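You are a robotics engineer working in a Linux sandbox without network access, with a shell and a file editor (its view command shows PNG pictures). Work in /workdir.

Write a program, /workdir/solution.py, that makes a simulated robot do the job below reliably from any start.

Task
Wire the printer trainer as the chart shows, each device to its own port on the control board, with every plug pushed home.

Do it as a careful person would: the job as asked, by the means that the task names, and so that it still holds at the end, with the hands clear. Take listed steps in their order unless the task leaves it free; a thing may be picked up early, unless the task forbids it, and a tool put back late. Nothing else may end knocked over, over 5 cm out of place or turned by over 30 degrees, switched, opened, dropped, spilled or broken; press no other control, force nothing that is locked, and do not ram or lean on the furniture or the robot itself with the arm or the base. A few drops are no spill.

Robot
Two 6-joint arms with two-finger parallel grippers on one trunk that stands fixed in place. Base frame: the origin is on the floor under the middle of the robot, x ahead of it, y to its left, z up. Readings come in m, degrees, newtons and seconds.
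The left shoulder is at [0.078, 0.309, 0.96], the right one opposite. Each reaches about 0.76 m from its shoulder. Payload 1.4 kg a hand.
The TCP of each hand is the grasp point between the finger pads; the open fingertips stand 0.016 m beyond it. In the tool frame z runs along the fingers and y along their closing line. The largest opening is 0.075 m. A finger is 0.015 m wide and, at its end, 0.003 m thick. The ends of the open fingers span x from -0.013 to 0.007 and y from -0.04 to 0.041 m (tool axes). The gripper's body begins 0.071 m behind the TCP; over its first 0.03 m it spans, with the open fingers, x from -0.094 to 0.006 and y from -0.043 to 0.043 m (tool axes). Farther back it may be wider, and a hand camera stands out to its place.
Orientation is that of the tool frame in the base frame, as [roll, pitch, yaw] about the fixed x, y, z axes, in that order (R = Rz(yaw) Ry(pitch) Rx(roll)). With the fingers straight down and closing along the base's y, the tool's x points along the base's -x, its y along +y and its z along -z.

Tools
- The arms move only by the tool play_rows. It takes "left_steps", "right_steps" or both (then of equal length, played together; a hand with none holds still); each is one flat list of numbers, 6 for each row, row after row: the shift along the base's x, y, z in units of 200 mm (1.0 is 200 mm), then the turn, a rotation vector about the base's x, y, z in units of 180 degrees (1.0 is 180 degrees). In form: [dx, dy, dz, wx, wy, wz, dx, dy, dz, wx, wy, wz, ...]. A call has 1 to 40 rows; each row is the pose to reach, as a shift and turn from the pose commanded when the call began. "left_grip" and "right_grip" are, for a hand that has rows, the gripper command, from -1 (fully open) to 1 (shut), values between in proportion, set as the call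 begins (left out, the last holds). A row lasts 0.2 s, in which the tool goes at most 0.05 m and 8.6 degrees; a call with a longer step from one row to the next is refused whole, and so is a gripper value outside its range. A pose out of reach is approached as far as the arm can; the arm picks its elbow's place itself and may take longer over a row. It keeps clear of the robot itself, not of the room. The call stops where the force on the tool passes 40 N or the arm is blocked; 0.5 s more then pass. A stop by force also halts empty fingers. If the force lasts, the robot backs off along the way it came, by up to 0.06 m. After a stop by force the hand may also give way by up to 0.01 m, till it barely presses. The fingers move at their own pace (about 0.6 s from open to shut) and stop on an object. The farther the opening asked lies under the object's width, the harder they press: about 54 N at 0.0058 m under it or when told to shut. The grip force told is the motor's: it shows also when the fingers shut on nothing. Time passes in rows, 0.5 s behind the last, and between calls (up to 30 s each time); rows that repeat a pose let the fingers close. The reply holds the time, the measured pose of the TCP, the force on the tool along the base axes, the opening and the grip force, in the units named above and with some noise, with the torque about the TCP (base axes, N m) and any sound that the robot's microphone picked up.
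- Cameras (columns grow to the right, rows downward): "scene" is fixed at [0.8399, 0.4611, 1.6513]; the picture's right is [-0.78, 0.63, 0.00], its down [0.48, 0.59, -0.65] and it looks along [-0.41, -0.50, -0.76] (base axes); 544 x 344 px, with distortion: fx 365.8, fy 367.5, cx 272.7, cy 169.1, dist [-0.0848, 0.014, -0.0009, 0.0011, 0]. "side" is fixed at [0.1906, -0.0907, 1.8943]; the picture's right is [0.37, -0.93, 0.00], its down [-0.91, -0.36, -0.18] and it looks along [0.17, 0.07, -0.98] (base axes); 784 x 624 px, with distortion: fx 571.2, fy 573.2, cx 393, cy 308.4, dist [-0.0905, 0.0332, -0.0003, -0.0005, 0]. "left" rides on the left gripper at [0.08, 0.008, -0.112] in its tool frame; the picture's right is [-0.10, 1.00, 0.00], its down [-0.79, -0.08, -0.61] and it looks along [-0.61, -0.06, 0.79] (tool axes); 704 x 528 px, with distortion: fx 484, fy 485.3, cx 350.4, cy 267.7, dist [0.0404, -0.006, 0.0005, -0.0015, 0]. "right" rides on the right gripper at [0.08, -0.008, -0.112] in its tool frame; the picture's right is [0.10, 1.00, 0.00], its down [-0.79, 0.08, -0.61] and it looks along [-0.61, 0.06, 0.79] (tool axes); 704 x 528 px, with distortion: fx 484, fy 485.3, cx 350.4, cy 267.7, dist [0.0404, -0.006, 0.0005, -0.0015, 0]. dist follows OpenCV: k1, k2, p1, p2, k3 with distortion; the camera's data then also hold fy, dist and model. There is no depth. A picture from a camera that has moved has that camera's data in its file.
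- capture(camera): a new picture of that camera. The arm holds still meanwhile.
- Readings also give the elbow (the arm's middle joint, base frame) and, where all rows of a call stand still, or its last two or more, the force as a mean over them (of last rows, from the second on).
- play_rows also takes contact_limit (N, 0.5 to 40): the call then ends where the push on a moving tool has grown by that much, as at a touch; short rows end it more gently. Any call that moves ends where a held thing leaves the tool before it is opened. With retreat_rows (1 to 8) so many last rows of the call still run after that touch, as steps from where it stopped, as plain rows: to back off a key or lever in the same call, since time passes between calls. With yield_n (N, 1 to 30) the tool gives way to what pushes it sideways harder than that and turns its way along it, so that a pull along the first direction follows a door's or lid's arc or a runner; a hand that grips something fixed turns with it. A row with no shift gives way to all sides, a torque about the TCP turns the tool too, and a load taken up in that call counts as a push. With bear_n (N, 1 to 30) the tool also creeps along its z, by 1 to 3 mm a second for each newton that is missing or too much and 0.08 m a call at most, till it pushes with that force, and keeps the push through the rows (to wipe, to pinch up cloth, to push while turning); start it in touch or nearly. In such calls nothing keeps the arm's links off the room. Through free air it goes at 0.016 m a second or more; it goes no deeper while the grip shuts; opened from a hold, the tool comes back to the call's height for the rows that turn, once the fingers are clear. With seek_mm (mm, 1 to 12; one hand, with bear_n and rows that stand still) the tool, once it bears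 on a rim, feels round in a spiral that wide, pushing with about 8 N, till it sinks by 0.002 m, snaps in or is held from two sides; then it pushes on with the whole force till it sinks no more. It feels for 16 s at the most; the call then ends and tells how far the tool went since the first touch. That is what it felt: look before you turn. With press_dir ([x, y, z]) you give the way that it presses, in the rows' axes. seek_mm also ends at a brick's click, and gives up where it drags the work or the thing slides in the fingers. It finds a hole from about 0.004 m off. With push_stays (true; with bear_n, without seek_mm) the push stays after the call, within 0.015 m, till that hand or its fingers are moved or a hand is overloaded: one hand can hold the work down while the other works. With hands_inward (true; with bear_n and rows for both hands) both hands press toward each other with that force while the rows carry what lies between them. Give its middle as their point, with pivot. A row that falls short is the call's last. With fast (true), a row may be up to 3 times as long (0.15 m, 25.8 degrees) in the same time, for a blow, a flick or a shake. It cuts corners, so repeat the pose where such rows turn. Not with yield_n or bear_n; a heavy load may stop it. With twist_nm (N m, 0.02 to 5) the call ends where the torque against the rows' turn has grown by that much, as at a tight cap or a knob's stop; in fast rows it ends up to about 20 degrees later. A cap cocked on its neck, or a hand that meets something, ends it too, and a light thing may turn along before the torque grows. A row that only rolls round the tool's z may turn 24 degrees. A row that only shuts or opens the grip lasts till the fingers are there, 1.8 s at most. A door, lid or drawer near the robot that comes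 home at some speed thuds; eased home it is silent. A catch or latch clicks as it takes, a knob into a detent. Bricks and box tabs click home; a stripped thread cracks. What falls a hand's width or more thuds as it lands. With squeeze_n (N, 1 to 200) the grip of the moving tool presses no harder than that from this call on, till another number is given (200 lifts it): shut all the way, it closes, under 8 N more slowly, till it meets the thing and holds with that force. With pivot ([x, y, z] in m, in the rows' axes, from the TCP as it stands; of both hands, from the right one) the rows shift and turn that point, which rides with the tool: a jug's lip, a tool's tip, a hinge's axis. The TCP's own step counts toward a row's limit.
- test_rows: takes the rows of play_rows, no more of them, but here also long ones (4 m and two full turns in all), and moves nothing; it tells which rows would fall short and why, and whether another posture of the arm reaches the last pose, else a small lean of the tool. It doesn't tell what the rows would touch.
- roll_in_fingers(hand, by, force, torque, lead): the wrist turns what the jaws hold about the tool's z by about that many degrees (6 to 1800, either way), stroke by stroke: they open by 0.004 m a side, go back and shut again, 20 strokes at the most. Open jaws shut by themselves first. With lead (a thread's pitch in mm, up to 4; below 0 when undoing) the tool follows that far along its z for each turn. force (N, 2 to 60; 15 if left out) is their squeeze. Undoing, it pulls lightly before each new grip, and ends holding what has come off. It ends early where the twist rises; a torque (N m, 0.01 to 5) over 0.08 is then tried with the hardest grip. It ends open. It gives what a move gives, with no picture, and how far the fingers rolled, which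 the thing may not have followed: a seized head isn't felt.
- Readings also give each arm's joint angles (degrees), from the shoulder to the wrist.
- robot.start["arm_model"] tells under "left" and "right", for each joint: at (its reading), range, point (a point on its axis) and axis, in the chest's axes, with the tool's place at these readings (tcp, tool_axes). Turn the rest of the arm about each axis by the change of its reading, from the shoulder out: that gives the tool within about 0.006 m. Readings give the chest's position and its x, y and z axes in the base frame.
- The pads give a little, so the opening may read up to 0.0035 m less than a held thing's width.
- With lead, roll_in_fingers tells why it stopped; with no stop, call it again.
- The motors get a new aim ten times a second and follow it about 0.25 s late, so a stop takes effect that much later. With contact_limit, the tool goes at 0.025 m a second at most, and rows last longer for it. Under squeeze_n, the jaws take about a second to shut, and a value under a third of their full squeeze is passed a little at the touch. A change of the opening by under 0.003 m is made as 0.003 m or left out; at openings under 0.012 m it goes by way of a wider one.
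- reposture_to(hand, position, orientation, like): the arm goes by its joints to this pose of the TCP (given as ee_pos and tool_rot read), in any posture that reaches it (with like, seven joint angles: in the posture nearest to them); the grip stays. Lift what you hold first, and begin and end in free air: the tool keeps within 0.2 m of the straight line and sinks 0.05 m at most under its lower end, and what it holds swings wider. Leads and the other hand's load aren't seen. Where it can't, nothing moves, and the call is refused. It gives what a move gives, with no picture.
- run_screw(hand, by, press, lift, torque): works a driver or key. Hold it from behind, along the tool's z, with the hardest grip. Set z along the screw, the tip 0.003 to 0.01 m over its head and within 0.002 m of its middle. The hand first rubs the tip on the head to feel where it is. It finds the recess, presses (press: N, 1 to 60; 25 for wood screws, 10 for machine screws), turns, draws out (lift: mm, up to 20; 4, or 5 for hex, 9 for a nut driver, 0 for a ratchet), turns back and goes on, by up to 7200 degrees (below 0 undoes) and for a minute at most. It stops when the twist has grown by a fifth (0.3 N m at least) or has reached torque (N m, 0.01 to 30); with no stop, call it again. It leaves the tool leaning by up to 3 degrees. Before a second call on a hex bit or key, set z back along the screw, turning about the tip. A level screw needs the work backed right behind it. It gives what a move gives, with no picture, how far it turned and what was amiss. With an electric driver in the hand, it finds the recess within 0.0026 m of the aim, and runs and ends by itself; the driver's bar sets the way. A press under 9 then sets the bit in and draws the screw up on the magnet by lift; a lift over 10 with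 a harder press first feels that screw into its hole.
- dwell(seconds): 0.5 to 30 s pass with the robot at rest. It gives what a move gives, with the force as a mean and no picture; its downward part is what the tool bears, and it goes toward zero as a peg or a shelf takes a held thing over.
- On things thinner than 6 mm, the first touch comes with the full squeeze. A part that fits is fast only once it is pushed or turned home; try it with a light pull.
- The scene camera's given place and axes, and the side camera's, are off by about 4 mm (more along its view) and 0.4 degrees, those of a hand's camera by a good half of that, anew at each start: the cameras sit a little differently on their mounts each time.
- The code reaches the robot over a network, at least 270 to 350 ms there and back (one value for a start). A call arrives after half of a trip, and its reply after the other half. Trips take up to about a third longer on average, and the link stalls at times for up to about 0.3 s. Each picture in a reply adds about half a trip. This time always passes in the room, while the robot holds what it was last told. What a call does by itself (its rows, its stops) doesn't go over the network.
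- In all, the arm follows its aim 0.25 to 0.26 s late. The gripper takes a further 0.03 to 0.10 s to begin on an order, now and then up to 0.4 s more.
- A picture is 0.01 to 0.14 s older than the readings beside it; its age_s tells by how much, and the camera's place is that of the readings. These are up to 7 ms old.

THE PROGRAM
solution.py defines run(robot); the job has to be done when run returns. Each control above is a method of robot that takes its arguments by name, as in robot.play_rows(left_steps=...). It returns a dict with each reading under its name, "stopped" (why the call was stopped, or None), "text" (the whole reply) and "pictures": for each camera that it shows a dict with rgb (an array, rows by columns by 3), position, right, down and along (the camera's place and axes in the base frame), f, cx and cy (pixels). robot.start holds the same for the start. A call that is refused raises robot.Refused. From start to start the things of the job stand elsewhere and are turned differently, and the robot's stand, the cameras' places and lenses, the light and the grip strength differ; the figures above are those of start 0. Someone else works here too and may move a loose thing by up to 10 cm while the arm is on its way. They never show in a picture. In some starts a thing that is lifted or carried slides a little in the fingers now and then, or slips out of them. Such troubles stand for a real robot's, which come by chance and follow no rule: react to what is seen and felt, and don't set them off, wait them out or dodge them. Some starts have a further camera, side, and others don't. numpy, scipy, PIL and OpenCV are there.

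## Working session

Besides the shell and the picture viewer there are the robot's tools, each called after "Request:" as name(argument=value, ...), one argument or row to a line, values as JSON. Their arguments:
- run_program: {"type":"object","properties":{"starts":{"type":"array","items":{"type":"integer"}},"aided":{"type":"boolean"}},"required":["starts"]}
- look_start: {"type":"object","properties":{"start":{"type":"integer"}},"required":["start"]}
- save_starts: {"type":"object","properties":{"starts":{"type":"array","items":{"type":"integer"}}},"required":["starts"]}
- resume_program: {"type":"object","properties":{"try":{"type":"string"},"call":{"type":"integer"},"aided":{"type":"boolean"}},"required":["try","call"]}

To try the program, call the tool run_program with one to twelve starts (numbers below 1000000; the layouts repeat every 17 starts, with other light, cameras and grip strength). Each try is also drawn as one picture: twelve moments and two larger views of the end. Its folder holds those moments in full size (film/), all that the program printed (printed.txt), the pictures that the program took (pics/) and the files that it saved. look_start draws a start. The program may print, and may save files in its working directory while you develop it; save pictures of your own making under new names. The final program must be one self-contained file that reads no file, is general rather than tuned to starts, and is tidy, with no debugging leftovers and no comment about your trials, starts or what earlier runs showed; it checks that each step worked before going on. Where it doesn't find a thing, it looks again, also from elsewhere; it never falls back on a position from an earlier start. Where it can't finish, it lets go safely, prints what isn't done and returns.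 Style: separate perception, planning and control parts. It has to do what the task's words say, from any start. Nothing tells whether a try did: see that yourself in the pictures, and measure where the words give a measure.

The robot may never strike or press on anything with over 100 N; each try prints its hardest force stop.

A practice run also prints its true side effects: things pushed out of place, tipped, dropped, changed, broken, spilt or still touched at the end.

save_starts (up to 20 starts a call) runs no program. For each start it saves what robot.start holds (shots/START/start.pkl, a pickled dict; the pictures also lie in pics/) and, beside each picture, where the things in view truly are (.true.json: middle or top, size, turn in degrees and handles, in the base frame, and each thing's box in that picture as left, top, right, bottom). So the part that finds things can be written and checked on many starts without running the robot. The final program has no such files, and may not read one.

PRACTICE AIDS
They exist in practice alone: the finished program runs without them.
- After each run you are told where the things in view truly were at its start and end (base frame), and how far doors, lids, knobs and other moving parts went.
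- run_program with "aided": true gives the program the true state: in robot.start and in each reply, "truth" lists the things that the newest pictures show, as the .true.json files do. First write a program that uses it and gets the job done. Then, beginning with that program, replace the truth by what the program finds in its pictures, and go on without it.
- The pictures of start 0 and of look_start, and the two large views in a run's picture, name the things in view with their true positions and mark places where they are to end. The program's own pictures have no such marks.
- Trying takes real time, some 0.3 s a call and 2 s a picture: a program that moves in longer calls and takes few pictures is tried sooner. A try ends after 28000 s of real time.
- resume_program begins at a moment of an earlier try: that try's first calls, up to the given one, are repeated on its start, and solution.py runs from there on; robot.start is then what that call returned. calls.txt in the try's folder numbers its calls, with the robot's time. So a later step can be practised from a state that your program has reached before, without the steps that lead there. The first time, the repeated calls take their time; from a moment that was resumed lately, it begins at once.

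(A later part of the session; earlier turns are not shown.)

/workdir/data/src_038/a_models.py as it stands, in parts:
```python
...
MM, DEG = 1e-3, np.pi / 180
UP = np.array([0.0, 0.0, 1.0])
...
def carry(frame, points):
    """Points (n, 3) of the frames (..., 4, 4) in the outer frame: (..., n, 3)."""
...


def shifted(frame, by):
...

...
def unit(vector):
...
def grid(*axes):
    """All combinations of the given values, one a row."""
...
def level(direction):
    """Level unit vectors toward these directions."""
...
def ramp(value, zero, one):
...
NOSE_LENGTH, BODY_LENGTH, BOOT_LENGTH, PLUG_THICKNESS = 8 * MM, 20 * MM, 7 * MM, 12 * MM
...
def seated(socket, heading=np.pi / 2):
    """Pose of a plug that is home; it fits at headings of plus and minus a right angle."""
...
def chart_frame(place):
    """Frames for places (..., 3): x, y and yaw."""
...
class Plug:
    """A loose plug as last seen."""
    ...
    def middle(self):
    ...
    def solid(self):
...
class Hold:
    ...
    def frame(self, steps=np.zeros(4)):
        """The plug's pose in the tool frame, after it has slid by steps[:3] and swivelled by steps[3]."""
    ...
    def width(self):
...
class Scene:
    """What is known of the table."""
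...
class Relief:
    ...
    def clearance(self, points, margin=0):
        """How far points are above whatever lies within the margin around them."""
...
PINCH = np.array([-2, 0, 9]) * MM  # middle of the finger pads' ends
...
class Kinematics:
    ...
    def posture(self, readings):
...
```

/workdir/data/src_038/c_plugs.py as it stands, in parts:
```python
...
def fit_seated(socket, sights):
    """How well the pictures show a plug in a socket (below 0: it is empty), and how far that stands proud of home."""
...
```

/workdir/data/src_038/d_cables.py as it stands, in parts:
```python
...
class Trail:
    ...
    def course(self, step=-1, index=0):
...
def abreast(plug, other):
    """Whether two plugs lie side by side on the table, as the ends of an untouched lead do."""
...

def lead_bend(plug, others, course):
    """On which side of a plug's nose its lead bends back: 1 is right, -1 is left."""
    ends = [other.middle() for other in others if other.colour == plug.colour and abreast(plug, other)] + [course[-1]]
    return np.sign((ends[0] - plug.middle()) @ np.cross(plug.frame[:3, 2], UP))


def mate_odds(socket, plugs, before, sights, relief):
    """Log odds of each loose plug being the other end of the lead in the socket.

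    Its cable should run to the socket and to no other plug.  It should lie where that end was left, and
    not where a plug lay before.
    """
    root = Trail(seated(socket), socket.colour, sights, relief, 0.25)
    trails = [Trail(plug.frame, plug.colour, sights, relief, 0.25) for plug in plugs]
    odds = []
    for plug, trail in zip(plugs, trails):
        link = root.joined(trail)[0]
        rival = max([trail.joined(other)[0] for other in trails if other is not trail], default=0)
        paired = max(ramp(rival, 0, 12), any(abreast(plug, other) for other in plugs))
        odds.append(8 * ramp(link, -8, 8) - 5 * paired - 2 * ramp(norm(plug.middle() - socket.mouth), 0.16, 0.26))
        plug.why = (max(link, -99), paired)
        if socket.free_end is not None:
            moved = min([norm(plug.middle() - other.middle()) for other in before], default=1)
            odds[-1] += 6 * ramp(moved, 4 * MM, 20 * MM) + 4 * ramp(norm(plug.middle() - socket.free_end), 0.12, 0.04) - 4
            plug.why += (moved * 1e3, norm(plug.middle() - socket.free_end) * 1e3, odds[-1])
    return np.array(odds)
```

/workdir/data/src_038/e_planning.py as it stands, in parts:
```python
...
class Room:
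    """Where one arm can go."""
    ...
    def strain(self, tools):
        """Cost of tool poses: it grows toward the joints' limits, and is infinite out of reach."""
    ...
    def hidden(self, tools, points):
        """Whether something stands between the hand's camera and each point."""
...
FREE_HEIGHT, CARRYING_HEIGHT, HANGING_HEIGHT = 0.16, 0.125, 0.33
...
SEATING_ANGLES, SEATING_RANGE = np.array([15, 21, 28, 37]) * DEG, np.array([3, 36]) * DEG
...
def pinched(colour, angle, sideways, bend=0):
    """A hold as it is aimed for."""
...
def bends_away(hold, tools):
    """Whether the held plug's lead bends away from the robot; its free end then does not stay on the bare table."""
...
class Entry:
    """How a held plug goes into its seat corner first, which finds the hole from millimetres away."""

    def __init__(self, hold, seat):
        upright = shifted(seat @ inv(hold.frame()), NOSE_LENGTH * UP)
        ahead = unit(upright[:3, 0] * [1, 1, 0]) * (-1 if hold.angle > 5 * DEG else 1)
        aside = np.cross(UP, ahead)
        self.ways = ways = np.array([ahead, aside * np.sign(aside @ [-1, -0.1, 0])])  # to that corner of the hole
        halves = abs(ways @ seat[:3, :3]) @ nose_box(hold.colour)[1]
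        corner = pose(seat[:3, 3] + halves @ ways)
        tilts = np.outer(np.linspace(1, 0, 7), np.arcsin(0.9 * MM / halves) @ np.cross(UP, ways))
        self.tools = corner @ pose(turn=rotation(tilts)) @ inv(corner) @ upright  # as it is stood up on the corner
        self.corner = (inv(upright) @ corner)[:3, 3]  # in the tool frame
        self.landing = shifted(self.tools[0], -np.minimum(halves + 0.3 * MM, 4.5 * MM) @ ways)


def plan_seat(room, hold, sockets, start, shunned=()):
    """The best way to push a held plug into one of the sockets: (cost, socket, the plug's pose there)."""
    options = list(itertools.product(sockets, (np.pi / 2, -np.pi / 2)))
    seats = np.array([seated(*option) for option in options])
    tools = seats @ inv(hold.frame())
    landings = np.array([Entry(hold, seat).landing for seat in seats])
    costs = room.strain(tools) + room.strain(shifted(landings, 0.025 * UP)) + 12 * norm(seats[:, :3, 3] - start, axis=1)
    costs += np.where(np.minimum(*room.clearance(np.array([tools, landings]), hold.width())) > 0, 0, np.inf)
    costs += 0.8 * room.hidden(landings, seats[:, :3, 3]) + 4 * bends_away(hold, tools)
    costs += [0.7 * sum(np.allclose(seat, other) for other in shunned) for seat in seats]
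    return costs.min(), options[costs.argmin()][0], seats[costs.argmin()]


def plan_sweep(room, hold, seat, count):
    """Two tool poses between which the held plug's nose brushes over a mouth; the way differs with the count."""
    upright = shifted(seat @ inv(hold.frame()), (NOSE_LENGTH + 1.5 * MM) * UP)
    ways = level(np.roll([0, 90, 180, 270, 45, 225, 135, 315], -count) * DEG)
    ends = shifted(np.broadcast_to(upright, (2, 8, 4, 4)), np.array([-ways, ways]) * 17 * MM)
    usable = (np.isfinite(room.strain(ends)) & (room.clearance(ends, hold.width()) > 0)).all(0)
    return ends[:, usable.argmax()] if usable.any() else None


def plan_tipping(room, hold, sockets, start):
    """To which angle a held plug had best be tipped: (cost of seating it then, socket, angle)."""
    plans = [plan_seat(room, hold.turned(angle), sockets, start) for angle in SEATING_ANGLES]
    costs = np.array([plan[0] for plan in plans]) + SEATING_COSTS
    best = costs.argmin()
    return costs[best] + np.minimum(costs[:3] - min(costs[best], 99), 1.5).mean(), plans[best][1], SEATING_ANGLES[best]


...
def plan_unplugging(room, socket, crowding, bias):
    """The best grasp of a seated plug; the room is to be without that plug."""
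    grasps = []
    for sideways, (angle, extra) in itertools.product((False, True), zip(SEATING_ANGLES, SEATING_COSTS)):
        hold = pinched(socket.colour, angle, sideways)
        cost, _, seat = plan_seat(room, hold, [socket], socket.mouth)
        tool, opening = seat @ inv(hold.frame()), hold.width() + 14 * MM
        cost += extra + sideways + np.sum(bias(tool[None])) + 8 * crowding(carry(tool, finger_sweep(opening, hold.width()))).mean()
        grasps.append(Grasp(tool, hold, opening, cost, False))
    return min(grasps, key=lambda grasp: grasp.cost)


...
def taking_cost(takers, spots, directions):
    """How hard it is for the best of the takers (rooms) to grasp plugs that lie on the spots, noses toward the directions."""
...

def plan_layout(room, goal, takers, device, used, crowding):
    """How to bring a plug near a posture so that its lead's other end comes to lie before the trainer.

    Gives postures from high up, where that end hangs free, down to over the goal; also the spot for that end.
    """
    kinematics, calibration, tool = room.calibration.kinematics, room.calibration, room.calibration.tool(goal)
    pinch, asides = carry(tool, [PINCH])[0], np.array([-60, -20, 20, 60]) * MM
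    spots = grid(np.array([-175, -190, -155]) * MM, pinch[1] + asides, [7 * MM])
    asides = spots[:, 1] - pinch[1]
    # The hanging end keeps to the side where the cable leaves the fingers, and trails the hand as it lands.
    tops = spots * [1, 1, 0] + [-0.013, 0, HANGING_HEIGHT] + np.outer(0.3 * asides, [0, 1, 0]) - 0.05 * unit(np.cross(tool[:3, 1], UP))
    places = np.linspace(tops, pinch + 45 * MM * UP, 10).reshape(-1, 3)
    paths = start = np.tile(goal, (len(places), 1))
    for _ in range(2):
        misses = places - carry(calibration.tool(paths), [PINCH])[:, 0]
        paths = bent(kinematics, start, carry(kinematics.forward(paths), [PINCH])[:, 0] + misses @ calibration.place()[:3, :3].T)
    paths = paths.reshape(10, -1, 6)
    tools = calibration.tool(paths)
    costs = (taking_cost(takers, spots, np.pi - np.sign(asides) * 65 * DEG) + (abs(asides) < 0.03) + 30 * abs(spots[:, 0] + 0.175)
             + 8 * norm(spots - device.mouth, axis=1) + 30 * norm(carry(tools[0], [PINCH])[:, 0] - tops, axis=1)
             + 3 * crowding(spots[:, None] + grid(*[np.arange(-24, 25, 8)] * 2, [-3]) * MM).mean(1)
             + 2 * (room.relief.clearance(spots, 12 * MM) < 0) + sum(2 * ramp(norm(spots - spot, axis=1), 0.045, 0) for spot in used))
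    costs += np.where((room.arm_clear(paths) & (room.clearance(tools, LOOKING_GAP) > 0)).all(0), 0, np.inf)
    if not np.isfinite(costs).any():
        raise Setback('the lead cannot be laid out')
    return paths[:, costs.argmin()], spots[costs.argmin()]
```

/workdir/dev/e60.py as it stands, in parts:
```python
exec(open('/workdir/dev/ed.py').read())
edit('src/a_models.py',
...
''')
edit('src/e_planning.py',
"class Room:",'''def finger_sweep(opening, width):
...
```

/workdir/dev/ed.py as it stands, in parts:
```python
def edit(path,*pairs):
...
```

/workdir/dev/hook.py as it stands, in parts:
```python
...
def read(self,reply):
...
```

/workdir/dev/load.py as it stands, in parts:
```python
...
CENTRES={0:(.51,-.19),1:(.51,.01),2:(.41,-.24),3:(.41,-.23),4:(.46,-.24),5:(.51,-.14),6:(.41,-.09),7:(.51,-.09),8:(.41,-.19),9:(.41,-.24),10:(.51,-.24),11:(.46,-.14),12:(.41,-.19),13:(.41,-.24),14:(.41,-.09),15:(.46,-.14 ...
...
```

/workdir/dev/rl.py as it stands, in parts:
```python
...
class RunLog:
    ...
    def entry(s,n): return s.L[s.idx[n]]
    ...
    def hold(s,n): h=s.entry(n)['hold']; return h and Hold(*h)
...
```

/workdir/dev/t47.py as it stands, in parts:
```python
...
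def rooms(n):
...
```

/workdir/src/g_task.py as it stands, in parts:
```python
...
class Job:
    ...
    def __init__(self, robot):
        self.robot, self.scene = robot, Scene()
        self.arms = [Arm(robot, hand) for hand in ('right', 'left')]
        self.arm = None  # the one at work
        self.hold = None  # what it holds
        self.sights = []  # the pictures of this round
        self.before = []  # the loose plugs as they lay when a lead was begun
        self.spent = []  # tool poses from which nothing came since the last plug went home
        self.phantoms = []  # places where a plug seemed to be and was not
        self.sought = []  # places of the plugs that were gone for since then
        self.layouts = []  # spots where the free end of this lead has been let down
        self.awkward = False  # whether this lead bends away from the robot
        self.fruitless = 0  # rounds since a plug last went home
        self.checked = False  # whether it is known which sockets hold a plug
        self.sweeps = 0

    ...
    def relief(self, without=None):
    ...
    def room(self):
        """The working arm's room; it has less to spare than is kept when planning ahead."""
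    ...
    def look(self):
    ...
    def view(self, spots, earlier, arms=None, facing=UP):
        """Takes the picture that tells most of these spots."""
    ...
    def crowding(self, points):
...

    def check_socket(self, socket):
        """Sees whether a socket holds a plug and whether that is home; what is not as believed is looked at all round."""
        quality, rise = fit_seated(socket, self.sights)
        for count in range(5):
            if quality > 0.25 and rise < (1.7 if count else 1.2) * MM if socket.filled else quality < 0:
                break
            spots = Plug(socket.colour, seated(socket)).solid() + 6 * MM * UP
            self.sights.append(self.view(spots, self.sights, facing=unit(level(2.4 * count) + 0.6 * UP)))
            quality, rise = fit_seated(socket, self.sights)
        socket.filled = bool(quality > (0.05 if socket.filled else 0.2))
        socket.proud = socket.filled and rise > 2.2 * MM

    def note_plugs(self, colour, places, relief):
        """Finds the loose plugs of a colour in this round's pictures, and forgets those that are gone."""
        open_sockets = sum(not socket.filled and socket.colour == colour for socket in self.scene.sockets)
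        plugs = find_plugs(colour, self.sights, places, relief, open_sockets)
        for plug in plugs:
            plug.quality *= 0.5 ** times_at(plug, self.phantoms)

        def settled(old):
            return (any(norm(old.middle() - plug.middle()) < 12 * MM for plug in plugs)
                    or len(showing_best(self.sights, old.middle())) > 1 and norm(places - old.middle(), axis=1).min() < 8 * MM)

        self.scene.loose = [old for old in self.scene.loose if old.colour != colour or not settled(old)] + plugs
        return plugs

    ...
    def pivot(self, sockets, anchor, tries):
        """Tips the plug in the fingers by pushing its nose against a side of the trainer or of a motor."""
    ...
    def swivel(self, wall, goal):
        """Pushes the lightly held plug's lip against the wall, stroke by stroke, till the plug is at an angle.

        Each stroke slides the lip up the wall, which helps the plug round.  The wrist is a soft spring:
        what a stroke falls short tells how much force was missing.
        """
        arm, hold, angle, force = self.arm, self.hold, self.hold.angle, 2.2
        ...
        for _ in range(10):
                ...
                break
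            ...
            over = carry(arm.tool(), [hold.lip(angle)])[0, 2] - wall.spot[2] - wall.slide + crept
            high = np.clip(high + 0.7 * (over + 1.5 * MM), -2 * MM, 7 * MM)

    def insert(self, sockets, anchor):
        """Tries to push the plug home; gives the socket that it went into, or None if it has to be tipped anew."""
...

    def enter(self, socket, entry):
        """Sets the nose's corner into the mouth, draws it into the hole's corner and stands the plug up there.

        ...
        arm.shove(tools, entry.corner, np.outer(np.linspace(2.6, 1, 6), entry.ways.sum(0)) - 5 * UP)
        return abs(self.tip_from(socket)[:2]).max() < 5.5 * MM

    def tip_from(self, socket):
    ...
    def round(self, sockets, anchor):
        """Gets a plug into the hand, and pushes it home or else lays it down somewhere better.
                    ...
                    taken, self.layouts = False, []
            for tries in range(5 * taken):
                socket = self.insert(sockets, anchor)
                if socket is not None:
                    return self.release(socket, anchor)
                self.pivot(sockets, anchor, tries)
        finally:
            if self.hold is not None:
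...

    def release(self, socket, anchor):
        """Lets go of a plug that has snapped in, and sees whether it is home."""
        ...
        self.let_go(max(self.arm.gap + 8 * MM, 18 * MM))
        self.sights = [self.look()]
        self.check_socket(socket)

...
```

```bash
cd /workdir && cat dev/ed.py && python3 - <<'E'
exec(open('dev/ed.py').read())
edit('src/e_planning.py',
'''    """How a held plug goes into its seat corner first, which finds the hole from millimetres away."""

    def __init__(self, hold, seat):
        upright = shifted(seat @ inv(hold.frame()), NOSE_LENGTH * UP)
        ahead = unit(upright[:3, 0] * [1, 1, 0]) * (-1 if hold.angle > 5 * DEG else 1)
''','''    """How a held plug goes into its seat corner first, which finds the hole from millimetres away.

    The corner is on the camera's side of the nose (side 1) or on the other (side -1).
    """

    def __init__(self, hold, socket, seat, side):
        self.socket, self.seat, self.side = socket, seat, side
        upright = shifted(seat @ inv(hold.frame()), NOSE_LENGTH * UP)
        ahead = unit(upright[:3, 0] * [1, 1, 0]) * side
''',
('def plan_seat(room, hold, sockets, start, shunned=()):','def plan_sweep('),
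'''def plan_seat(room, hold, sockets, start, shunned=()):
    """The best way to push a held plug into one of the sockets: (cost, entry)."""
    usual = -1 if hold.angle > 5 * DEG else 1
    entries = [Entry(hold, socket, seated(socket, turn), side)
               for socket, turn, side in itertools.product(sockets, (np.pi / 2, -np.pi / 2), (-1, 1))]
    seats, landings = np.array([(entry.seat, entry.landing) for entry in entries]).swapaxes(0, 1)
    tools = seats @ inv(hold.frame())
    costs = room.strain(tools) + room.strain(shifted(landings, 0.025 * UP)) + 12 * norm(seats[:, :3, 3] - start, axis=1)
    costs += np.where(np.minimum(*room.clearance(np.array([tools, landings]), hold.width())) > 0, 0, np.inf)
    costs += 0.8 * room.hidden(landings, seats[:, :3, 3]) + 4 * bends_away(hold, tools)
    costs += [2.5 * (entry.side != usual) + 0.7 * sum(np.allclose(entry.seat, seat) for seat in shunned) for entry in entries]
    return costs.min(), entries[costs.argmin()]


''',
"plans[best][1], SEATING_ANGLES[best]","plans[best][1].socket, SEATING_ANGLES[best]",
'''        cost, _, seat = plan_seat(room, hold, [socket], socket.mouth)
        tool, opening = seat @ inv(hold.frame()), hold.width() + 14 * MM''',
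'''        cost, entry = plan_seat(room, hold, [socket], socket.mouth)
        tool, opening = entry.seat @ inv(hold.frame()), hold.width() + 14 * MM''')
E
grep -n "plan_seat\|Entry(" src/*.py dev/hook.py; sed -n 1,140p src/a_models.py
```

```text
def edit(path,*pairs):
    path='/workdir/'+path; s=open(path).read()
    for a,b in zip(pairs[::2],pairs[1::2]):
        if isinstance(a,tuple):
            i=s.index(a[0]); j=s.index(a[1],i+1) if a[1] else len(s); s=s[:i]+b+s[j:]
        else:
            assert s.count(a)==1,(path,s.count(a),a); s=s.replace(a,b)
    open(path,'w').write(s)
src/e_planning.py:206:def plan_seat(room, hold, sockets, start, shunned=()):
src/e_planning.py:209:    entries = [Entry(hold, socket, seated(socket, turn), side)
src/e_planning.py:231:    plans = [plan_seat(room, hold.turned(angle), sockets, start) for angle in SEATING_ANGLES]
src/e_planning.py:328:            seats = [plan_seat(room, pinched(plug.colour, angle, sideways, plug.bend), sockets, start) for angle in self.ANGLES]
src/e_planning.py:409:        cost, entry = plan_seat(room, hold, [socket], socket.mouth)
src/g_task.py:454:            cost, socket, seat = plan_seat(room, self.hold, sockets, arm.tool()[:3, 3], missed[1:])
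src/g_task.py:457:            over = shifted(Entry(self.hold, seat).landing, 5 * MM * UP)
src/g_task.py:469:                entered = self.enter(socket, Entry(self.hold, seat))
"""Wires the printer trainer: every lead joins a device to its own port, as the chart shows.

Each plug is picked up as it lies, tipped in the fingers against an edge of the trainer until it
points along them, and pushed into its socket until it snaps.

Parts: models, perception, planning, control, task.  Lengths are in m, angles in rad.  Unless said
otherwise, poses are in the trainer's frame: origin on the table under the middle of its plate, x away
from the robot, y to the left, z up.
"""
import copy
import itertools
from contextlib import suppress
from dataclasses import dataclass, replace
from functools import cached_property

import cv2
import numpy as np
from numpy.linalg import inv, norm
from scipy.spatial.distance import cdist
from scipy.spatial.transform import Rotation

MM, DEG = 1e-3, np.pi / 180
UP = np.array([0.0, 0.0, 1.0])


class Setback(Exception):
    """A step did not come off as planned."""


# ======================================================================================== MODELS
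# ---------------------------------------------------------------------------------------- geometry

def rotation(vector):
    """Rotation matrices of rotation vectors (..., 3)."""
    vector = np.asarray(vector, float)
    return Rotation.from_rotvec(vector.reshape(-1, 3)).as_matrix().reshape(vector.shape + (3,))


def about(axis, angle):
    """Rotation matrices about the axis 0, 1 or 2."""
    return rotation(np.asarray(angle, float)[..., None] * np.eye(3)[axis])


def pose(place=(0, 0, 0), turn=np.eye(3)):
    place, turn = np.asarray(place, float), np.asarray(turn, float)
    out = np.zeros(np.broadcast_shapes(place.shape[:-1], turn.shape[:-2]) + (4, 4))
    out[..., :3, :3], out[..., :3, 3], out[..., 3, 3] = turn, place, 1
    return out


def carry(frame, points):
    """Points (n, 3) of the frames (..., 4, 4) in the outer frame: (..., n, 3)."""
    return np.asarray(points) @ np.swapaxes(frame[..., :3, :3], -1, -2) + frame[..., None, :3, 3]


def shifted(frame, by):
    return pose(frame[..., :3, 3] + by, frame[..., :3, :3])


def nudged(frame, step):
    """The frame shifted by step[:3] and turned about its own origin by step[3:]."""
    return pose(frame[..., :3, 3] + step[..., :3], rotation(step[..., 3:]) @ frame[..., :3, :3])


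def offset(frame, start):
    """The step that nudges start to frame."""
    turn = frame[..., :3, :3] @ np.swapaxes(start[..., :3, :3], -1, -2)
    vector = Rotation.from_matrix(turn.reshape(-1, 3, 3)).as_rotvec().reshape(turn.shape[:-1])
    return np.concatenate([frame[..., :3, 3] - start[..., :3, 3], vector], -1)


def unit(vector):
    return vector / (norm(vector, axis=-1, keepdims=True) + 1e-12)


def squared_up(matrix):
    left, _, right = np.linalg.svd(matrix)
    return left @ right


def grid(*axes):
    """All combinations of the given values, one a row."""
    return np.stack(np.meshgrid(*axes, indexing='ij'), -1).reshape(-1, len(axes)).astype(float)


def corners(low, high):
    return grid(*zip(low, high))


def within(points, box, margin=0.0):
    """Whether points are over a box, at least the margin from its sides."""
    return ((points[..., :2] > box[0, :2] + margin) & (points[..., :2] < box[1, :2] - margin)).all(-1)


def level(direction):
    """Level unit vectors toward these directions."""
    return np.stack([np.cos(direction), np.sin(direction), 0 * direction], -1)


def bearing(vector):
    return np.arctan2(vector[..., 1], vector[..., 0])


def ramp(value, zero, one):
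    return np.clip((value - zero) / (one - zero), 0, 1)


# ---------------------------------------------------------------------------------------- trainer

TABLE_HEIGHT = 0.74
TABLE = np.array([[-220, -570, -30], [420, 570, 0]]) * MM
PLATE = np.array([[-135, -200, 0], [135, 200, 12]]) * MM
BOARD = np.array([[-125.1, -150, 12], [-35.05, 150, 22.1]]) * MM
MOTOR = np.array([[60, -21, 12], [102.5, 21, 47]]) * MM  # behind a socket at y = 0
SWITCH = np.array([[71, -177, 12], [83, -153, 26]]) * MM  # of the end stop
PORTS = ['X', 'Y', 'Z', 'E', 'STOP', 'FAN', 'HEAT']
DEVICES = ['Z MOTOR', 'FAN', 'X MOTOR', 'EXTRUDER', 'HEATER', 'Y MOTOR', 'END STOP']
CHART = [('X', 'X MOTOR', 'black'), ('Y', 'Y MOTOR', 'black'), ('Z', 'Z MOTOR', 'black'),
         ('E', 'EXTRUDER', 'black'), ('STOP', 'END STOP', 'yellow'), ('FAN', 'FAN', 'blue'),
         ('HEAT', 'HEATER', 'red')]
WIDER = {'black': 4.05 * MM, 'yellow': 0, 'blue': 0, 'red': 0}  # four pins against two


@dataclass(eq=False)
class Socket:
    name: str
    colour: str
    mouth: np.ndarray
    filled: bool = False
    proud: bool = False  # its plug stands too high, as with a cable caught under it
    snags: int = 0  # how often its plug was to be pulled out for that
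    free_end: np.ndarray = None  # where the other end of the lead in it was left, while that is loose

    def hole(self):
        return np.array([4.25 * MM + WIDER[self.colour] / 2, 3.15 * MM])

    def shell(self):
        return np.array([8.85 * MM + WIDER[self.colour] / 2, 8.1 * MM])
```

```bash
cd /workdir && python3 - <<'E'
exec(open('dev/ed.py').read())
edit('src/g_task.py',
'''            cost, socket, seat = plan_seat(room, self.hold, sockets, arm.tool()[:3, 3], missed[1:])
''','''            cost, entry = plan_seat(room, self.hold, sockets, arm.tool()[:3, 3], missed[1:])
''',
'''            over = shifted(Entry(self.hold, seat).landing, 5 * MM * UP)
''','''            socket, seat, over = entry.socket, entry.seat, shifted(entry.landing, 5 * MM * UP)
''',
"self.enter(socket, Entry(self.hold, seat))","self.enter(Entry(self.hold, socket, seat, entry.side))",
"def enter(self, socket, entry):","def enter(self, entry):",
"        return abs(self.tip_from(socket)[:2]).max() < 5.5 * MM","        return abs(self.tip_from(entry.socket)[:2]).max() < 5.5 * MM",
"(over + 1.5 * MM), -2 * MM, 7 * MM)","(over + 1.5 * MM), -5 * MM, 7 * MM)",
'''            for tries in range(5 * taken):
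                socket = self.insert(sockets, anchor)
                if socket is not None:
                    return self.release(socket, anchor)
                self.pivot(sockets, anchor, tries)
''','''            for tries in range(6 * taken):
                if tries:
                    self.pivot(sockets, anchor, tries - 1)
                socket = self.insert(sockets, anchor)
                if socket is not None:
                    return self.release(socket, anchor)
''',
('    def check_socket(self, socket):','    def note_plugs('),
'''    def check_socket(self, socket, most=1.7 * MM):
        """Sees whether a socket holds a plug, and one that stands no higher than the most.

        What is not as believed is looked at all round.
        """
        quality, rise = fit_seated(socket, self.sights)
        for count in range(5):
            if quality > 0.25 and rise < (most - 0.5 * MM if count == 0 else 1.2 * MM) if socket.filled else quality < 0:
                break
            spots = Plug(socket.colour, seated(socket)).solid() + 6 * MM * UP
            self.sights.append(self.view(spots, self.sights, facing=unit(level(2.4 * count) + 0.6 * UP)))
            quality, rise = fit_seated(socket, self.sights)
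        socket.filled = bool(quality > (0.05 if socket.filled else 0.2))
        socket.proud = bool(socket.filled and rise > most)

''',
'''        self.sights = [self.look()]
        self.check_socket(socket)''','''        self.sights = [self.look()]
        self.check_socket(socket, 1.2 * MM)''')
E
grep -n "lay_out" -A8 src/g_task.py | sed -n 10,30p; sed -n 140,215p src/a_models.py
```

```text
--
489:    def lay_out(self, port, tool):
490-        """Lifts the lead till its other end hangs free, and lets that down on the bare table; gives the spot."""
491-        arm, device = self.arm, dict(self.scene.connections)[port]
492-        path, spot = plan_layout(self.room(), arm.posture(tool), self.takers([device], port.mouth), device, self.layouts, self.crowding)
493-        self.layouts, self.awkward = self.layouts + [spot], bool(bends_away(self.hold, tool))
494-        arm.travel(self.relief(), path[0], HANGING_HEIGHT, hold=5)
495-        arm.follow(path[1:], hold=0)
496-        return spot
497-

def make_connections():
    """The (port, device socket) pair of each line of the chart."""
    return [(Socket('port ' + port, colour, np.array([-56.1, 120 - 40 * PORTS.index(port), 34.75]) * MM),
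             Socket(device, colour, np.array([22.95, 165 - 55 * DEVICES.index(device), 28.8]) * MM))
            for port, device, colour in CHART]


def fixtures(sockets):
    """The trainer's solid parts: (box, the colour of lead that it could be taken for)."""
    def part(near, far, y, half, top, colour=None):
        return np.array([[near, y - half, 12], [far, y + half, top]]) * MM, colour

    parts = [(PLATE, None), (BOARD, None)]
    for socket in sockets:
        (x, y, top), (long, short) = socket.mouth / MM, socket.shell() / MM
        parts.append(part(x - long, x + long, y, short, top))
        if socket.name.startswith('port'):
            parts.append(part(-108, -92, y, 8, 31 if socket.colour == 'black' else 25, 'black'))
        elif socket.colour == 'black':
            parts += [(MOTOR + [0, y * MM, 0], 'black'), part(75, 87, y, 6, 62)]
        else:
            parts += {'blue': [part(61, 102, y, 20, 23, 'black')], 'red': [part(61, 90, y, 15, 34, 'black')],
                      'yellow': [part(61, 86, y, 16, 14, 'red'), (SWITCH, 'black')]}[socket.colour]
    return parts


# ---------------------------------------------------------------------------------------- leads
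# A plug's frame lies in the front face of its body: z along the nose, y along its width.

NOSE_LENGTH, BODY_LENGTH, BOOT_LENGTH, PLUG_THICKNESS = 8 * MM, 20 * MM, 7 * MM, 12 * MM
CABLE_LENGTH, CABLE_RADIUS = 0.33, 2 * MM
BOOT_BOX = np.array([[-3, -3, -27], [3, 3, -20]]) * MM
STUB_BOX = np.array([[-4, -4, -42], [4, 4, -27]]) * MM  # the cable, where a touch would lever the plug out
COLOURS = list(WIDER)


def plug_width(colour):
    return 13 * MM + WIDER[colour]


def body_box(colour):
    half = np.array([PLUG_THICKNESS, plug_width(colour)]) / 2
    return np.array([[*-half, -BODY_LENGTH], [*half, 0]])


def nose_box(colour):
    half = np.array([6 * MM, 8 * MM + WIDER[colour]]) / 2
    return np.array([[*-half, 0], [*half, NOSE_LENGTH]])


def plug_turn(direction, dip=0.0, roll=0.0):
    """Axes of a plug whose nose points toward the direction, and down by the dip."""
    return about(2, direction) @ about(1, np.pi / 2 + np.asarray(dip)) @ about(2, np.pi + np.asarray(roll))


def plug_middle(frame):
    return frame[..., :3, 3] - frame[..., :3, 2] * BODY_LENGTH / 2


def plug_tail(frame):
    return frame[..., :3, 3] - frame[..., :3, 2] * (BODY_LENGTH + BOOT_LENGTH)


def seated(socket, heading=np.pi / 2):
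    """Pose of a plug that is home; it fits at headings of plus and minus a right angle."""
    return pose(socket.mouth, hand_turn(heading, 0.0))


# ---------------------------------------------------------------------------------------- chart
# The chart is a tent card.  Its frame lies in the middle of its lower edge: y to the left, z up the face.

CHART_SIZE, CHART_SLOPE = np.array([420, 300]) * MM, 60 * DEG
CHART_BARS, CHART_BAR_ENDS = {'red': 30 * MM, 'blue': 63 * MM, 'yellow': 96 * MM}, np.array([-65, 117]) * MM
BEHIND_TRAINER = np.array([[170, -330, 0], [450, 300, 270]]) * MM  # kept out of until the chart is found
```

```bash
cd /workdir && python3 - <<'E'
exec(open('dev/ed.py').read())
edit('src/e_planning.py',
('def plan_layout(room, goal','    places = np.linspace(tops, pinch'),
'''def landing_spots(port, wide):
    """Where a lead's hanging end may be let down: spots, its directions there, where it is to hang first, and costs.

    A lead that still has its bend folds up as it comes down.  Any other pushes its end away, which needs a wide berth.
    """
    if wide:
        directions = np.pi + np.array([-85, -70, -55, 55, 70, 85]) * DEG
        spots = port * [1, 1, 0] + 0.2 * level(directions) + 7 * MM * UP
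        return spots, directions, spots + 0.05 * level(directions), 3 * ramp(spots[:, 0], -0.13, -0.18)
    spots = grid(np.array([-175, -190, -155]) * MM, port[1] + np.array([-60, -20, 20, 60]) * MM, [7 * MM])
    asides = spots[:, 1] - port[1]
    return (spots, np.pi - np.sign(asides) * 65 * DEG, spots + [-0.013, 0, 0] + np.outer(0.3 * asides, [0, 1, 0]),
            (abs(asides) < 0.03) + 30 * abs(spots[:, 0] + 0.175))


def plan_layout(room, goal, takers, device, wide, used, crowding):
    """How to bring a plug near a posture so that its lead's other end comes to lie on the bare table.

    Gives postures from high up, where that end hangs free, down to over the goal; also the spot for that end.
    """
    kinematics, calibration, tool = room.calibration.kinematics, room.calibration, room.calibration.tool(goal)
    pinch = carry(tool, [PINCH])[0]
    spots, directions, tops, costs = landing_spots(pinch, wide)
    # The hanging end keeps to the side where the cable leaves the fingers.
    tops = tops * [1, 1, 0] + HANGING_HEIGHT * UP - 0.05 * unit(np.cross(tool[:3, 1], UP))
''',
'''    costs = (taking_cost(takers, spots, np.pi - np.sign(asides) * 65 * DEG) + (abs(asides) < 0.03) + 30 * abs(spots[:, 0] + 0.175)
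             + 8 * norm(spots - device.mouth, axis=1) + 30 * norm(carry(tools[0], [PINCH])[:, 0] - tops, axis=1)
             + 3 * crowding(spots[:, None] + grid(*[np.arange(-24, 25, 8)] * 2, [-3]) * MM).mean(1)
             + 2 * (room.relief.clearance(spots, 12 * MM) < 0) + sum(2 * ramp(norm(spots - spot, axis=1), 0.045, 0) for spot in used))
''','''    costs += (taking_cost(takers, spots, directions) + 8 * norm(spots - device.mouth, axis=1)
              + 30 * norm(carry(tools[0], [PINCH])[:, 0] - tops, axis=1)
              + 3 * crowding(spots[:, None] + grid(*[np.arange(-24, 25, 8)] * 2, [-3]) * MM).mean(1)
              + (2 + 3 * wide) * (room.relief.clearance(spots, (12 + 10 * wide) * MM) < 0)
              + sum(2 * ramp(norm(spots - spot, axis=1), 0.045, 0) for spot in used))
''')
edit('src/d_cables.py',
('def lead_bend(','def mate_odds('),
'''def lead_bend(plug, others, course):
    """On which side of a plug's nose its lead bends back (1 is right, -1 is left); 0 unless it lies in a plain U."""
    ends = [other.middle() for other in others if other.colour == plug.colour and abreast(plug, other)]
    if plug.middle()[2] < 10 * MM and norm(course[-1] - plug.middle()) < 0.16:
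        ends.append(course[-1])
    return np.sign((ends[0] - plug.middle()) @ np.cross(plug.frame[:3, 2], UP)) if ends else 0


''')
edit('src/g_task.py',
'''        path, spot = plan_layout(self.room(), arm.posture(tool), self.takers([device], port.mouth), device, self.layouts, self.crowding)
''','''        self.wide = not (self.wide if self.layouts else self.hold.bend)
        path, spot = plan_layout(self.room(), arm.posture(tool), self.takers([device], port.mouth), device,
                                 self.wide, self.layouts, self.crowding)
''',
'''        self.awkward = False  # whether''','''        self.wide = False  # whether the last of these was far aside
        self.awkward = False  # whether''')
E
cat > dev/t53.py <<'E'
import sys; a=sys.argv[1:]; sys.argv=['x']
exec(open('/workdir/dev/t47.py').read().split("print('      '")[0])
import time
for n in (0,1,2,5,7,8,12,14):
    C=rooms(n); print('layout',n,CENTRES[n])
    for i in range(7):
        sc=Scene(); sc.chart=chart_frame(np.array([.19,0,0]))
        for s in sc.sockets[:2*i]: s.filled=True
        rel=sc.relief(); port,dev=sc.connections[i]; o=''
        takers=[Room(c,rel) for c in C.values() if np.isfinite(plan_tipping(Room(c,rel),pinched(port.colour,75*DEG,False),[dev],port.mouth)[0])]
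        for h,c in C.items():
            room=Room(c,rel,1.5*DEG)
            for side in (False,True):
                t=time.process_time(); cost,e=plan_seat(room,pinched(port.colour,21*DEG,side),[port],port.mouth); t=time.process_time()-t
                if not np.isfinite(cost): o+=' %s%s -          '%(h[0],'s'*side); continue
                try:
                    path,spot=plan_layout(room,c.posture(shifted(e.landing,5*MM*UP),margin=0),takers,dev,True,[],lambda p:0*p[...,0])
                    top=carry(c.tool(path[0]),[PINCH])[0]
                    o+=' %s%s %d %s top %s'%(h[0],'s'*side,e.side,np.round(spot[:2]*1e3).astype(int),np.round(top*1e3).astype(int))
                except Setback as s: o+=' %s FAIL'%h[0]
        print('  ',port.name,len(takers),o)
print(t)
E
cat dev/load.py | head -8; python3 dev/t53.py | cut -c1-190 | head -42
```

```text
import glob,pickle,sys,time
for f in sorted(glob.glob('/workdir/src/*.py'))+['/workdir/dev/dbg.py']: exec(compile(open(f).read(),f,'exec'))
CENTRES={0:(.51,-.19),1:(.51,.01),2:(.41,-.24),3:(.41,-.23),4:(.46,-.24),5:(.51,-.14),6:(.41,-.09),7:(.51,-.09),8:(.41,-.19),9:(.41,-.24),10:(.51,-.24),11:(.46,-.14),12:(.41,-.19),13:(.41,-.24),14:(.41,-.09),15:(.46,-.14),16:(.51,-.09)}
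def survey(n):
    log=pickle.load(open(glob.glob('/workdir/runs/01[34]_start%d/log.pkl'%n)[0],'rb')); out=[]
    for e in log:
        if e[0]!='cal': v=fat(e[1]); v.hand=e[0]; v.truth=e[2]; out.append(v)
    return out
layout 0 (0.51, -0.19)
   port X 1  r -1 [-170  -40] top [-197 -131  330] rs -1 [-172  -48] top [-250  -87  330] l 1 [-170  -40] top [-200  -31  329] ls -          
   port Y 1  r -1 [-170  -80] top [-197 -171  330] rs -1 [-172  -88] top [-250 -127  329] l -           ls -          
   port Z 2  r -1 [-123  232] top [-140  228  329] rs -1 [-172  200] top [-251  242  330] l -           ls -          
   port E 1  r -1 [-170 -160] top [-197 -251  330] rs -1 [-172 -168] top [-250 -207  329] l -           ls -          
   port STOP 1  r -1 [ -74 -236] top [ -77 -335  330] rs -1 [-124 -232] top [-191 -276  328] l -           ls -          
   port FAN 1  r -1 [-125 -264] top [-140 -360  330] rs -1 [-124 -272] top [-191 -316  328] l -           ls -          
   port HEAT 1  r -1 [-125 -304] top [-140 -400  330] rs -1 [-170   40] top [-249   83  330] l -           ls -          
layout 1 (0.51, 0.01)
   port X 1  r -           rs -           l -1 [-72 316] top [-76 415 330] ls -1 [-75 316] top [-129  367  330]
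   port Y 1  r 1 [-170  -88] top [-200 -178  330] rs -1 [-172  -88] top [-251 -127  330] l -1 [-170  -88] top [-198  -78  329] ls -1 [-172  -88] top [-251 -126  328]
   port Z 1  r 1 [-170  200] top [-200  191  330] rs -1 [-75 236] top [-131  283  328] l -1 [-170  200] top [-197  291  330] ls -1 [-75 236] top [-129  287  330]
   port E 2  r -1 [-170 -160] top [-197 -251  330] rs -1 [-172 -168] top [-251 -207  330] l -1 [-170  160] top [-197  251  330] ls 1 [-170  160] top [-248  200  330]
   port STOP 1  r -1 [ -74 -236] top [ -77 -335  330] rs -1 [ -73 -243] top [-127 -291  329] l -1 [ -74 -243] top [ -79 -239  327] ls 1 [ -74 -243] top [-130 -289  327]
   port FAN 1  r -1 [-172   87] top [-199   78  329] rs -1 [-170   80] top [-248  123  330] l -           ls -          
   port HEAT 2  r -1 [ -74 -316] top [ -77 -415  330] rs -1 [ -73 -323] top [-127 -371  329] l -           ls -          
layout 2 (0.41, -0.24)
   port X 2  r -1 [-123  312] top [-140  308  329] rs -1 [-75 316] top [-130  365  329] l -1 [-72 316] top [-76 415 330] ls -          
   port Y 1  r -1 [-123  272] top [-140  268  329] rs -1 [-126  264] top [-193  312  330] l 1 [-123  272] top [-142  369  330] ls -          
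   port Z 2  r -1 [-123  232] top [-139  228  329] rs -1 [-75 236] top [-129  287  330] l -           ls -          
   port E 1  r -1 [-170 -160] top [-196 -250  329] rs -1 [-172 -168] top [-249 -208  327] l -           ls -          
   port STOP 1  r -1 [ -74 -236] top [ -76 -334  330] rs -1 [-124 -232] top [-190 -277  328] l -           ls -          
   port FAN 2  r -1 [-125 -264] top [-139 -360  330] rs -1 [-124 -272] top [-190 -316  328] l -           ls -          
   port HEAT 1  r -1 [-125 -312] top [-141 -309  330] rs -1 [-124 -312] top [-190 -356  328] l -           ls -          
layout 5 (0.51, -0.14)
   port X 1  r -1 [-170  -40] top [-197 -131  330] rs -1 [-172  -48] top [-251  -87  330] l -1 [-170  -48] top [-198  -36  328] ls 1 [-170  -48] top [-249  -86  327]
   port Y 1  r -1 [-170  -80] top [-197 -171  330] rs -1 [-172  -88] top [-250 -127  330] l 1 [-170  -80] top [-200  -71  330] ls -          
   port Z 1  r -1 [-123  232] top [-150  213  325] rs -1 [-172  200] top [-251  242  330] l -           ls -          
   port E 1  r -1 [-170 -160] top [-197 -251  330] rs -1 [-172 -168] top [-250 -207  329] l -           ls -          
   port STOP 1  r -1 [ -74 -236] top [ -77 -335  330] rs -1 [-124 -232] top [-190 -276  329] l -           ls -          
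   port FAN 2  r -1 [-125 -264] top [-141 -361  330] rs -1 [-124 -272] top [-191 -316  328] l -           ls -          
   port HEAT 1  r -1 [-125 -304] top [-140 -401  330] rs -1 [-124 -312] top [-191 -356  328] l -           ls -          
layout 7 (0.51, -0.09)
   port X 2  r -1 [-72 323] top [-78 318 327] rs -1 [-75 316] top [-131  363  328] l -1 [-72 316] top [-76 415 330] ls -1 [-75 316] top [-129  367  330]
   port Y 1  r -1 [-170  -80] top [-197 -171  330] rs -1 [-172  -88] top [-251 -127  330] l -1 [-170  -88] top [-212  -45  322] ls 1 [-170  -88] top [-259 -103  322]
   port Z 1  r -1 [-123  232] top [-159  197  322] rs -1 [-75 236] top [-130  285  328] l 1 [-123  232] top [-142  329  330] ls -          
   port E 1  r -1 [-170 -160] top [-197 -251  330] rs -1 [-172 -168] top [-250 -207  329] l 1 [-170 -160] top [-200 -150  329] ls -          
   port STOP 1  r -1 [ -74 -236] top [ -77 -335  330] rs -1 [ -73 -243] top [-127 -291  329] l -           ls -          
   port FAN 2  r -1 [-125 -264] top [-141 -361  330] rs -1 [-124 -272] top [-190 -316  329] l -           ls -          
   port HEAT 1  r -1 [-125 -304] top [-141 -401  330] rs -1 [-124 -312] top [-191 -356  329] l -           ls -          
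layout 8 (0.41, -0.19)
   port X 2  r -1 [-123  312] top [-142  302  327] rs -1 [-126  304] top [-194  350  329] l -1 [-72 316] top [-76 415 330] ls 1 [-72 316] top [-127  364  330]
```

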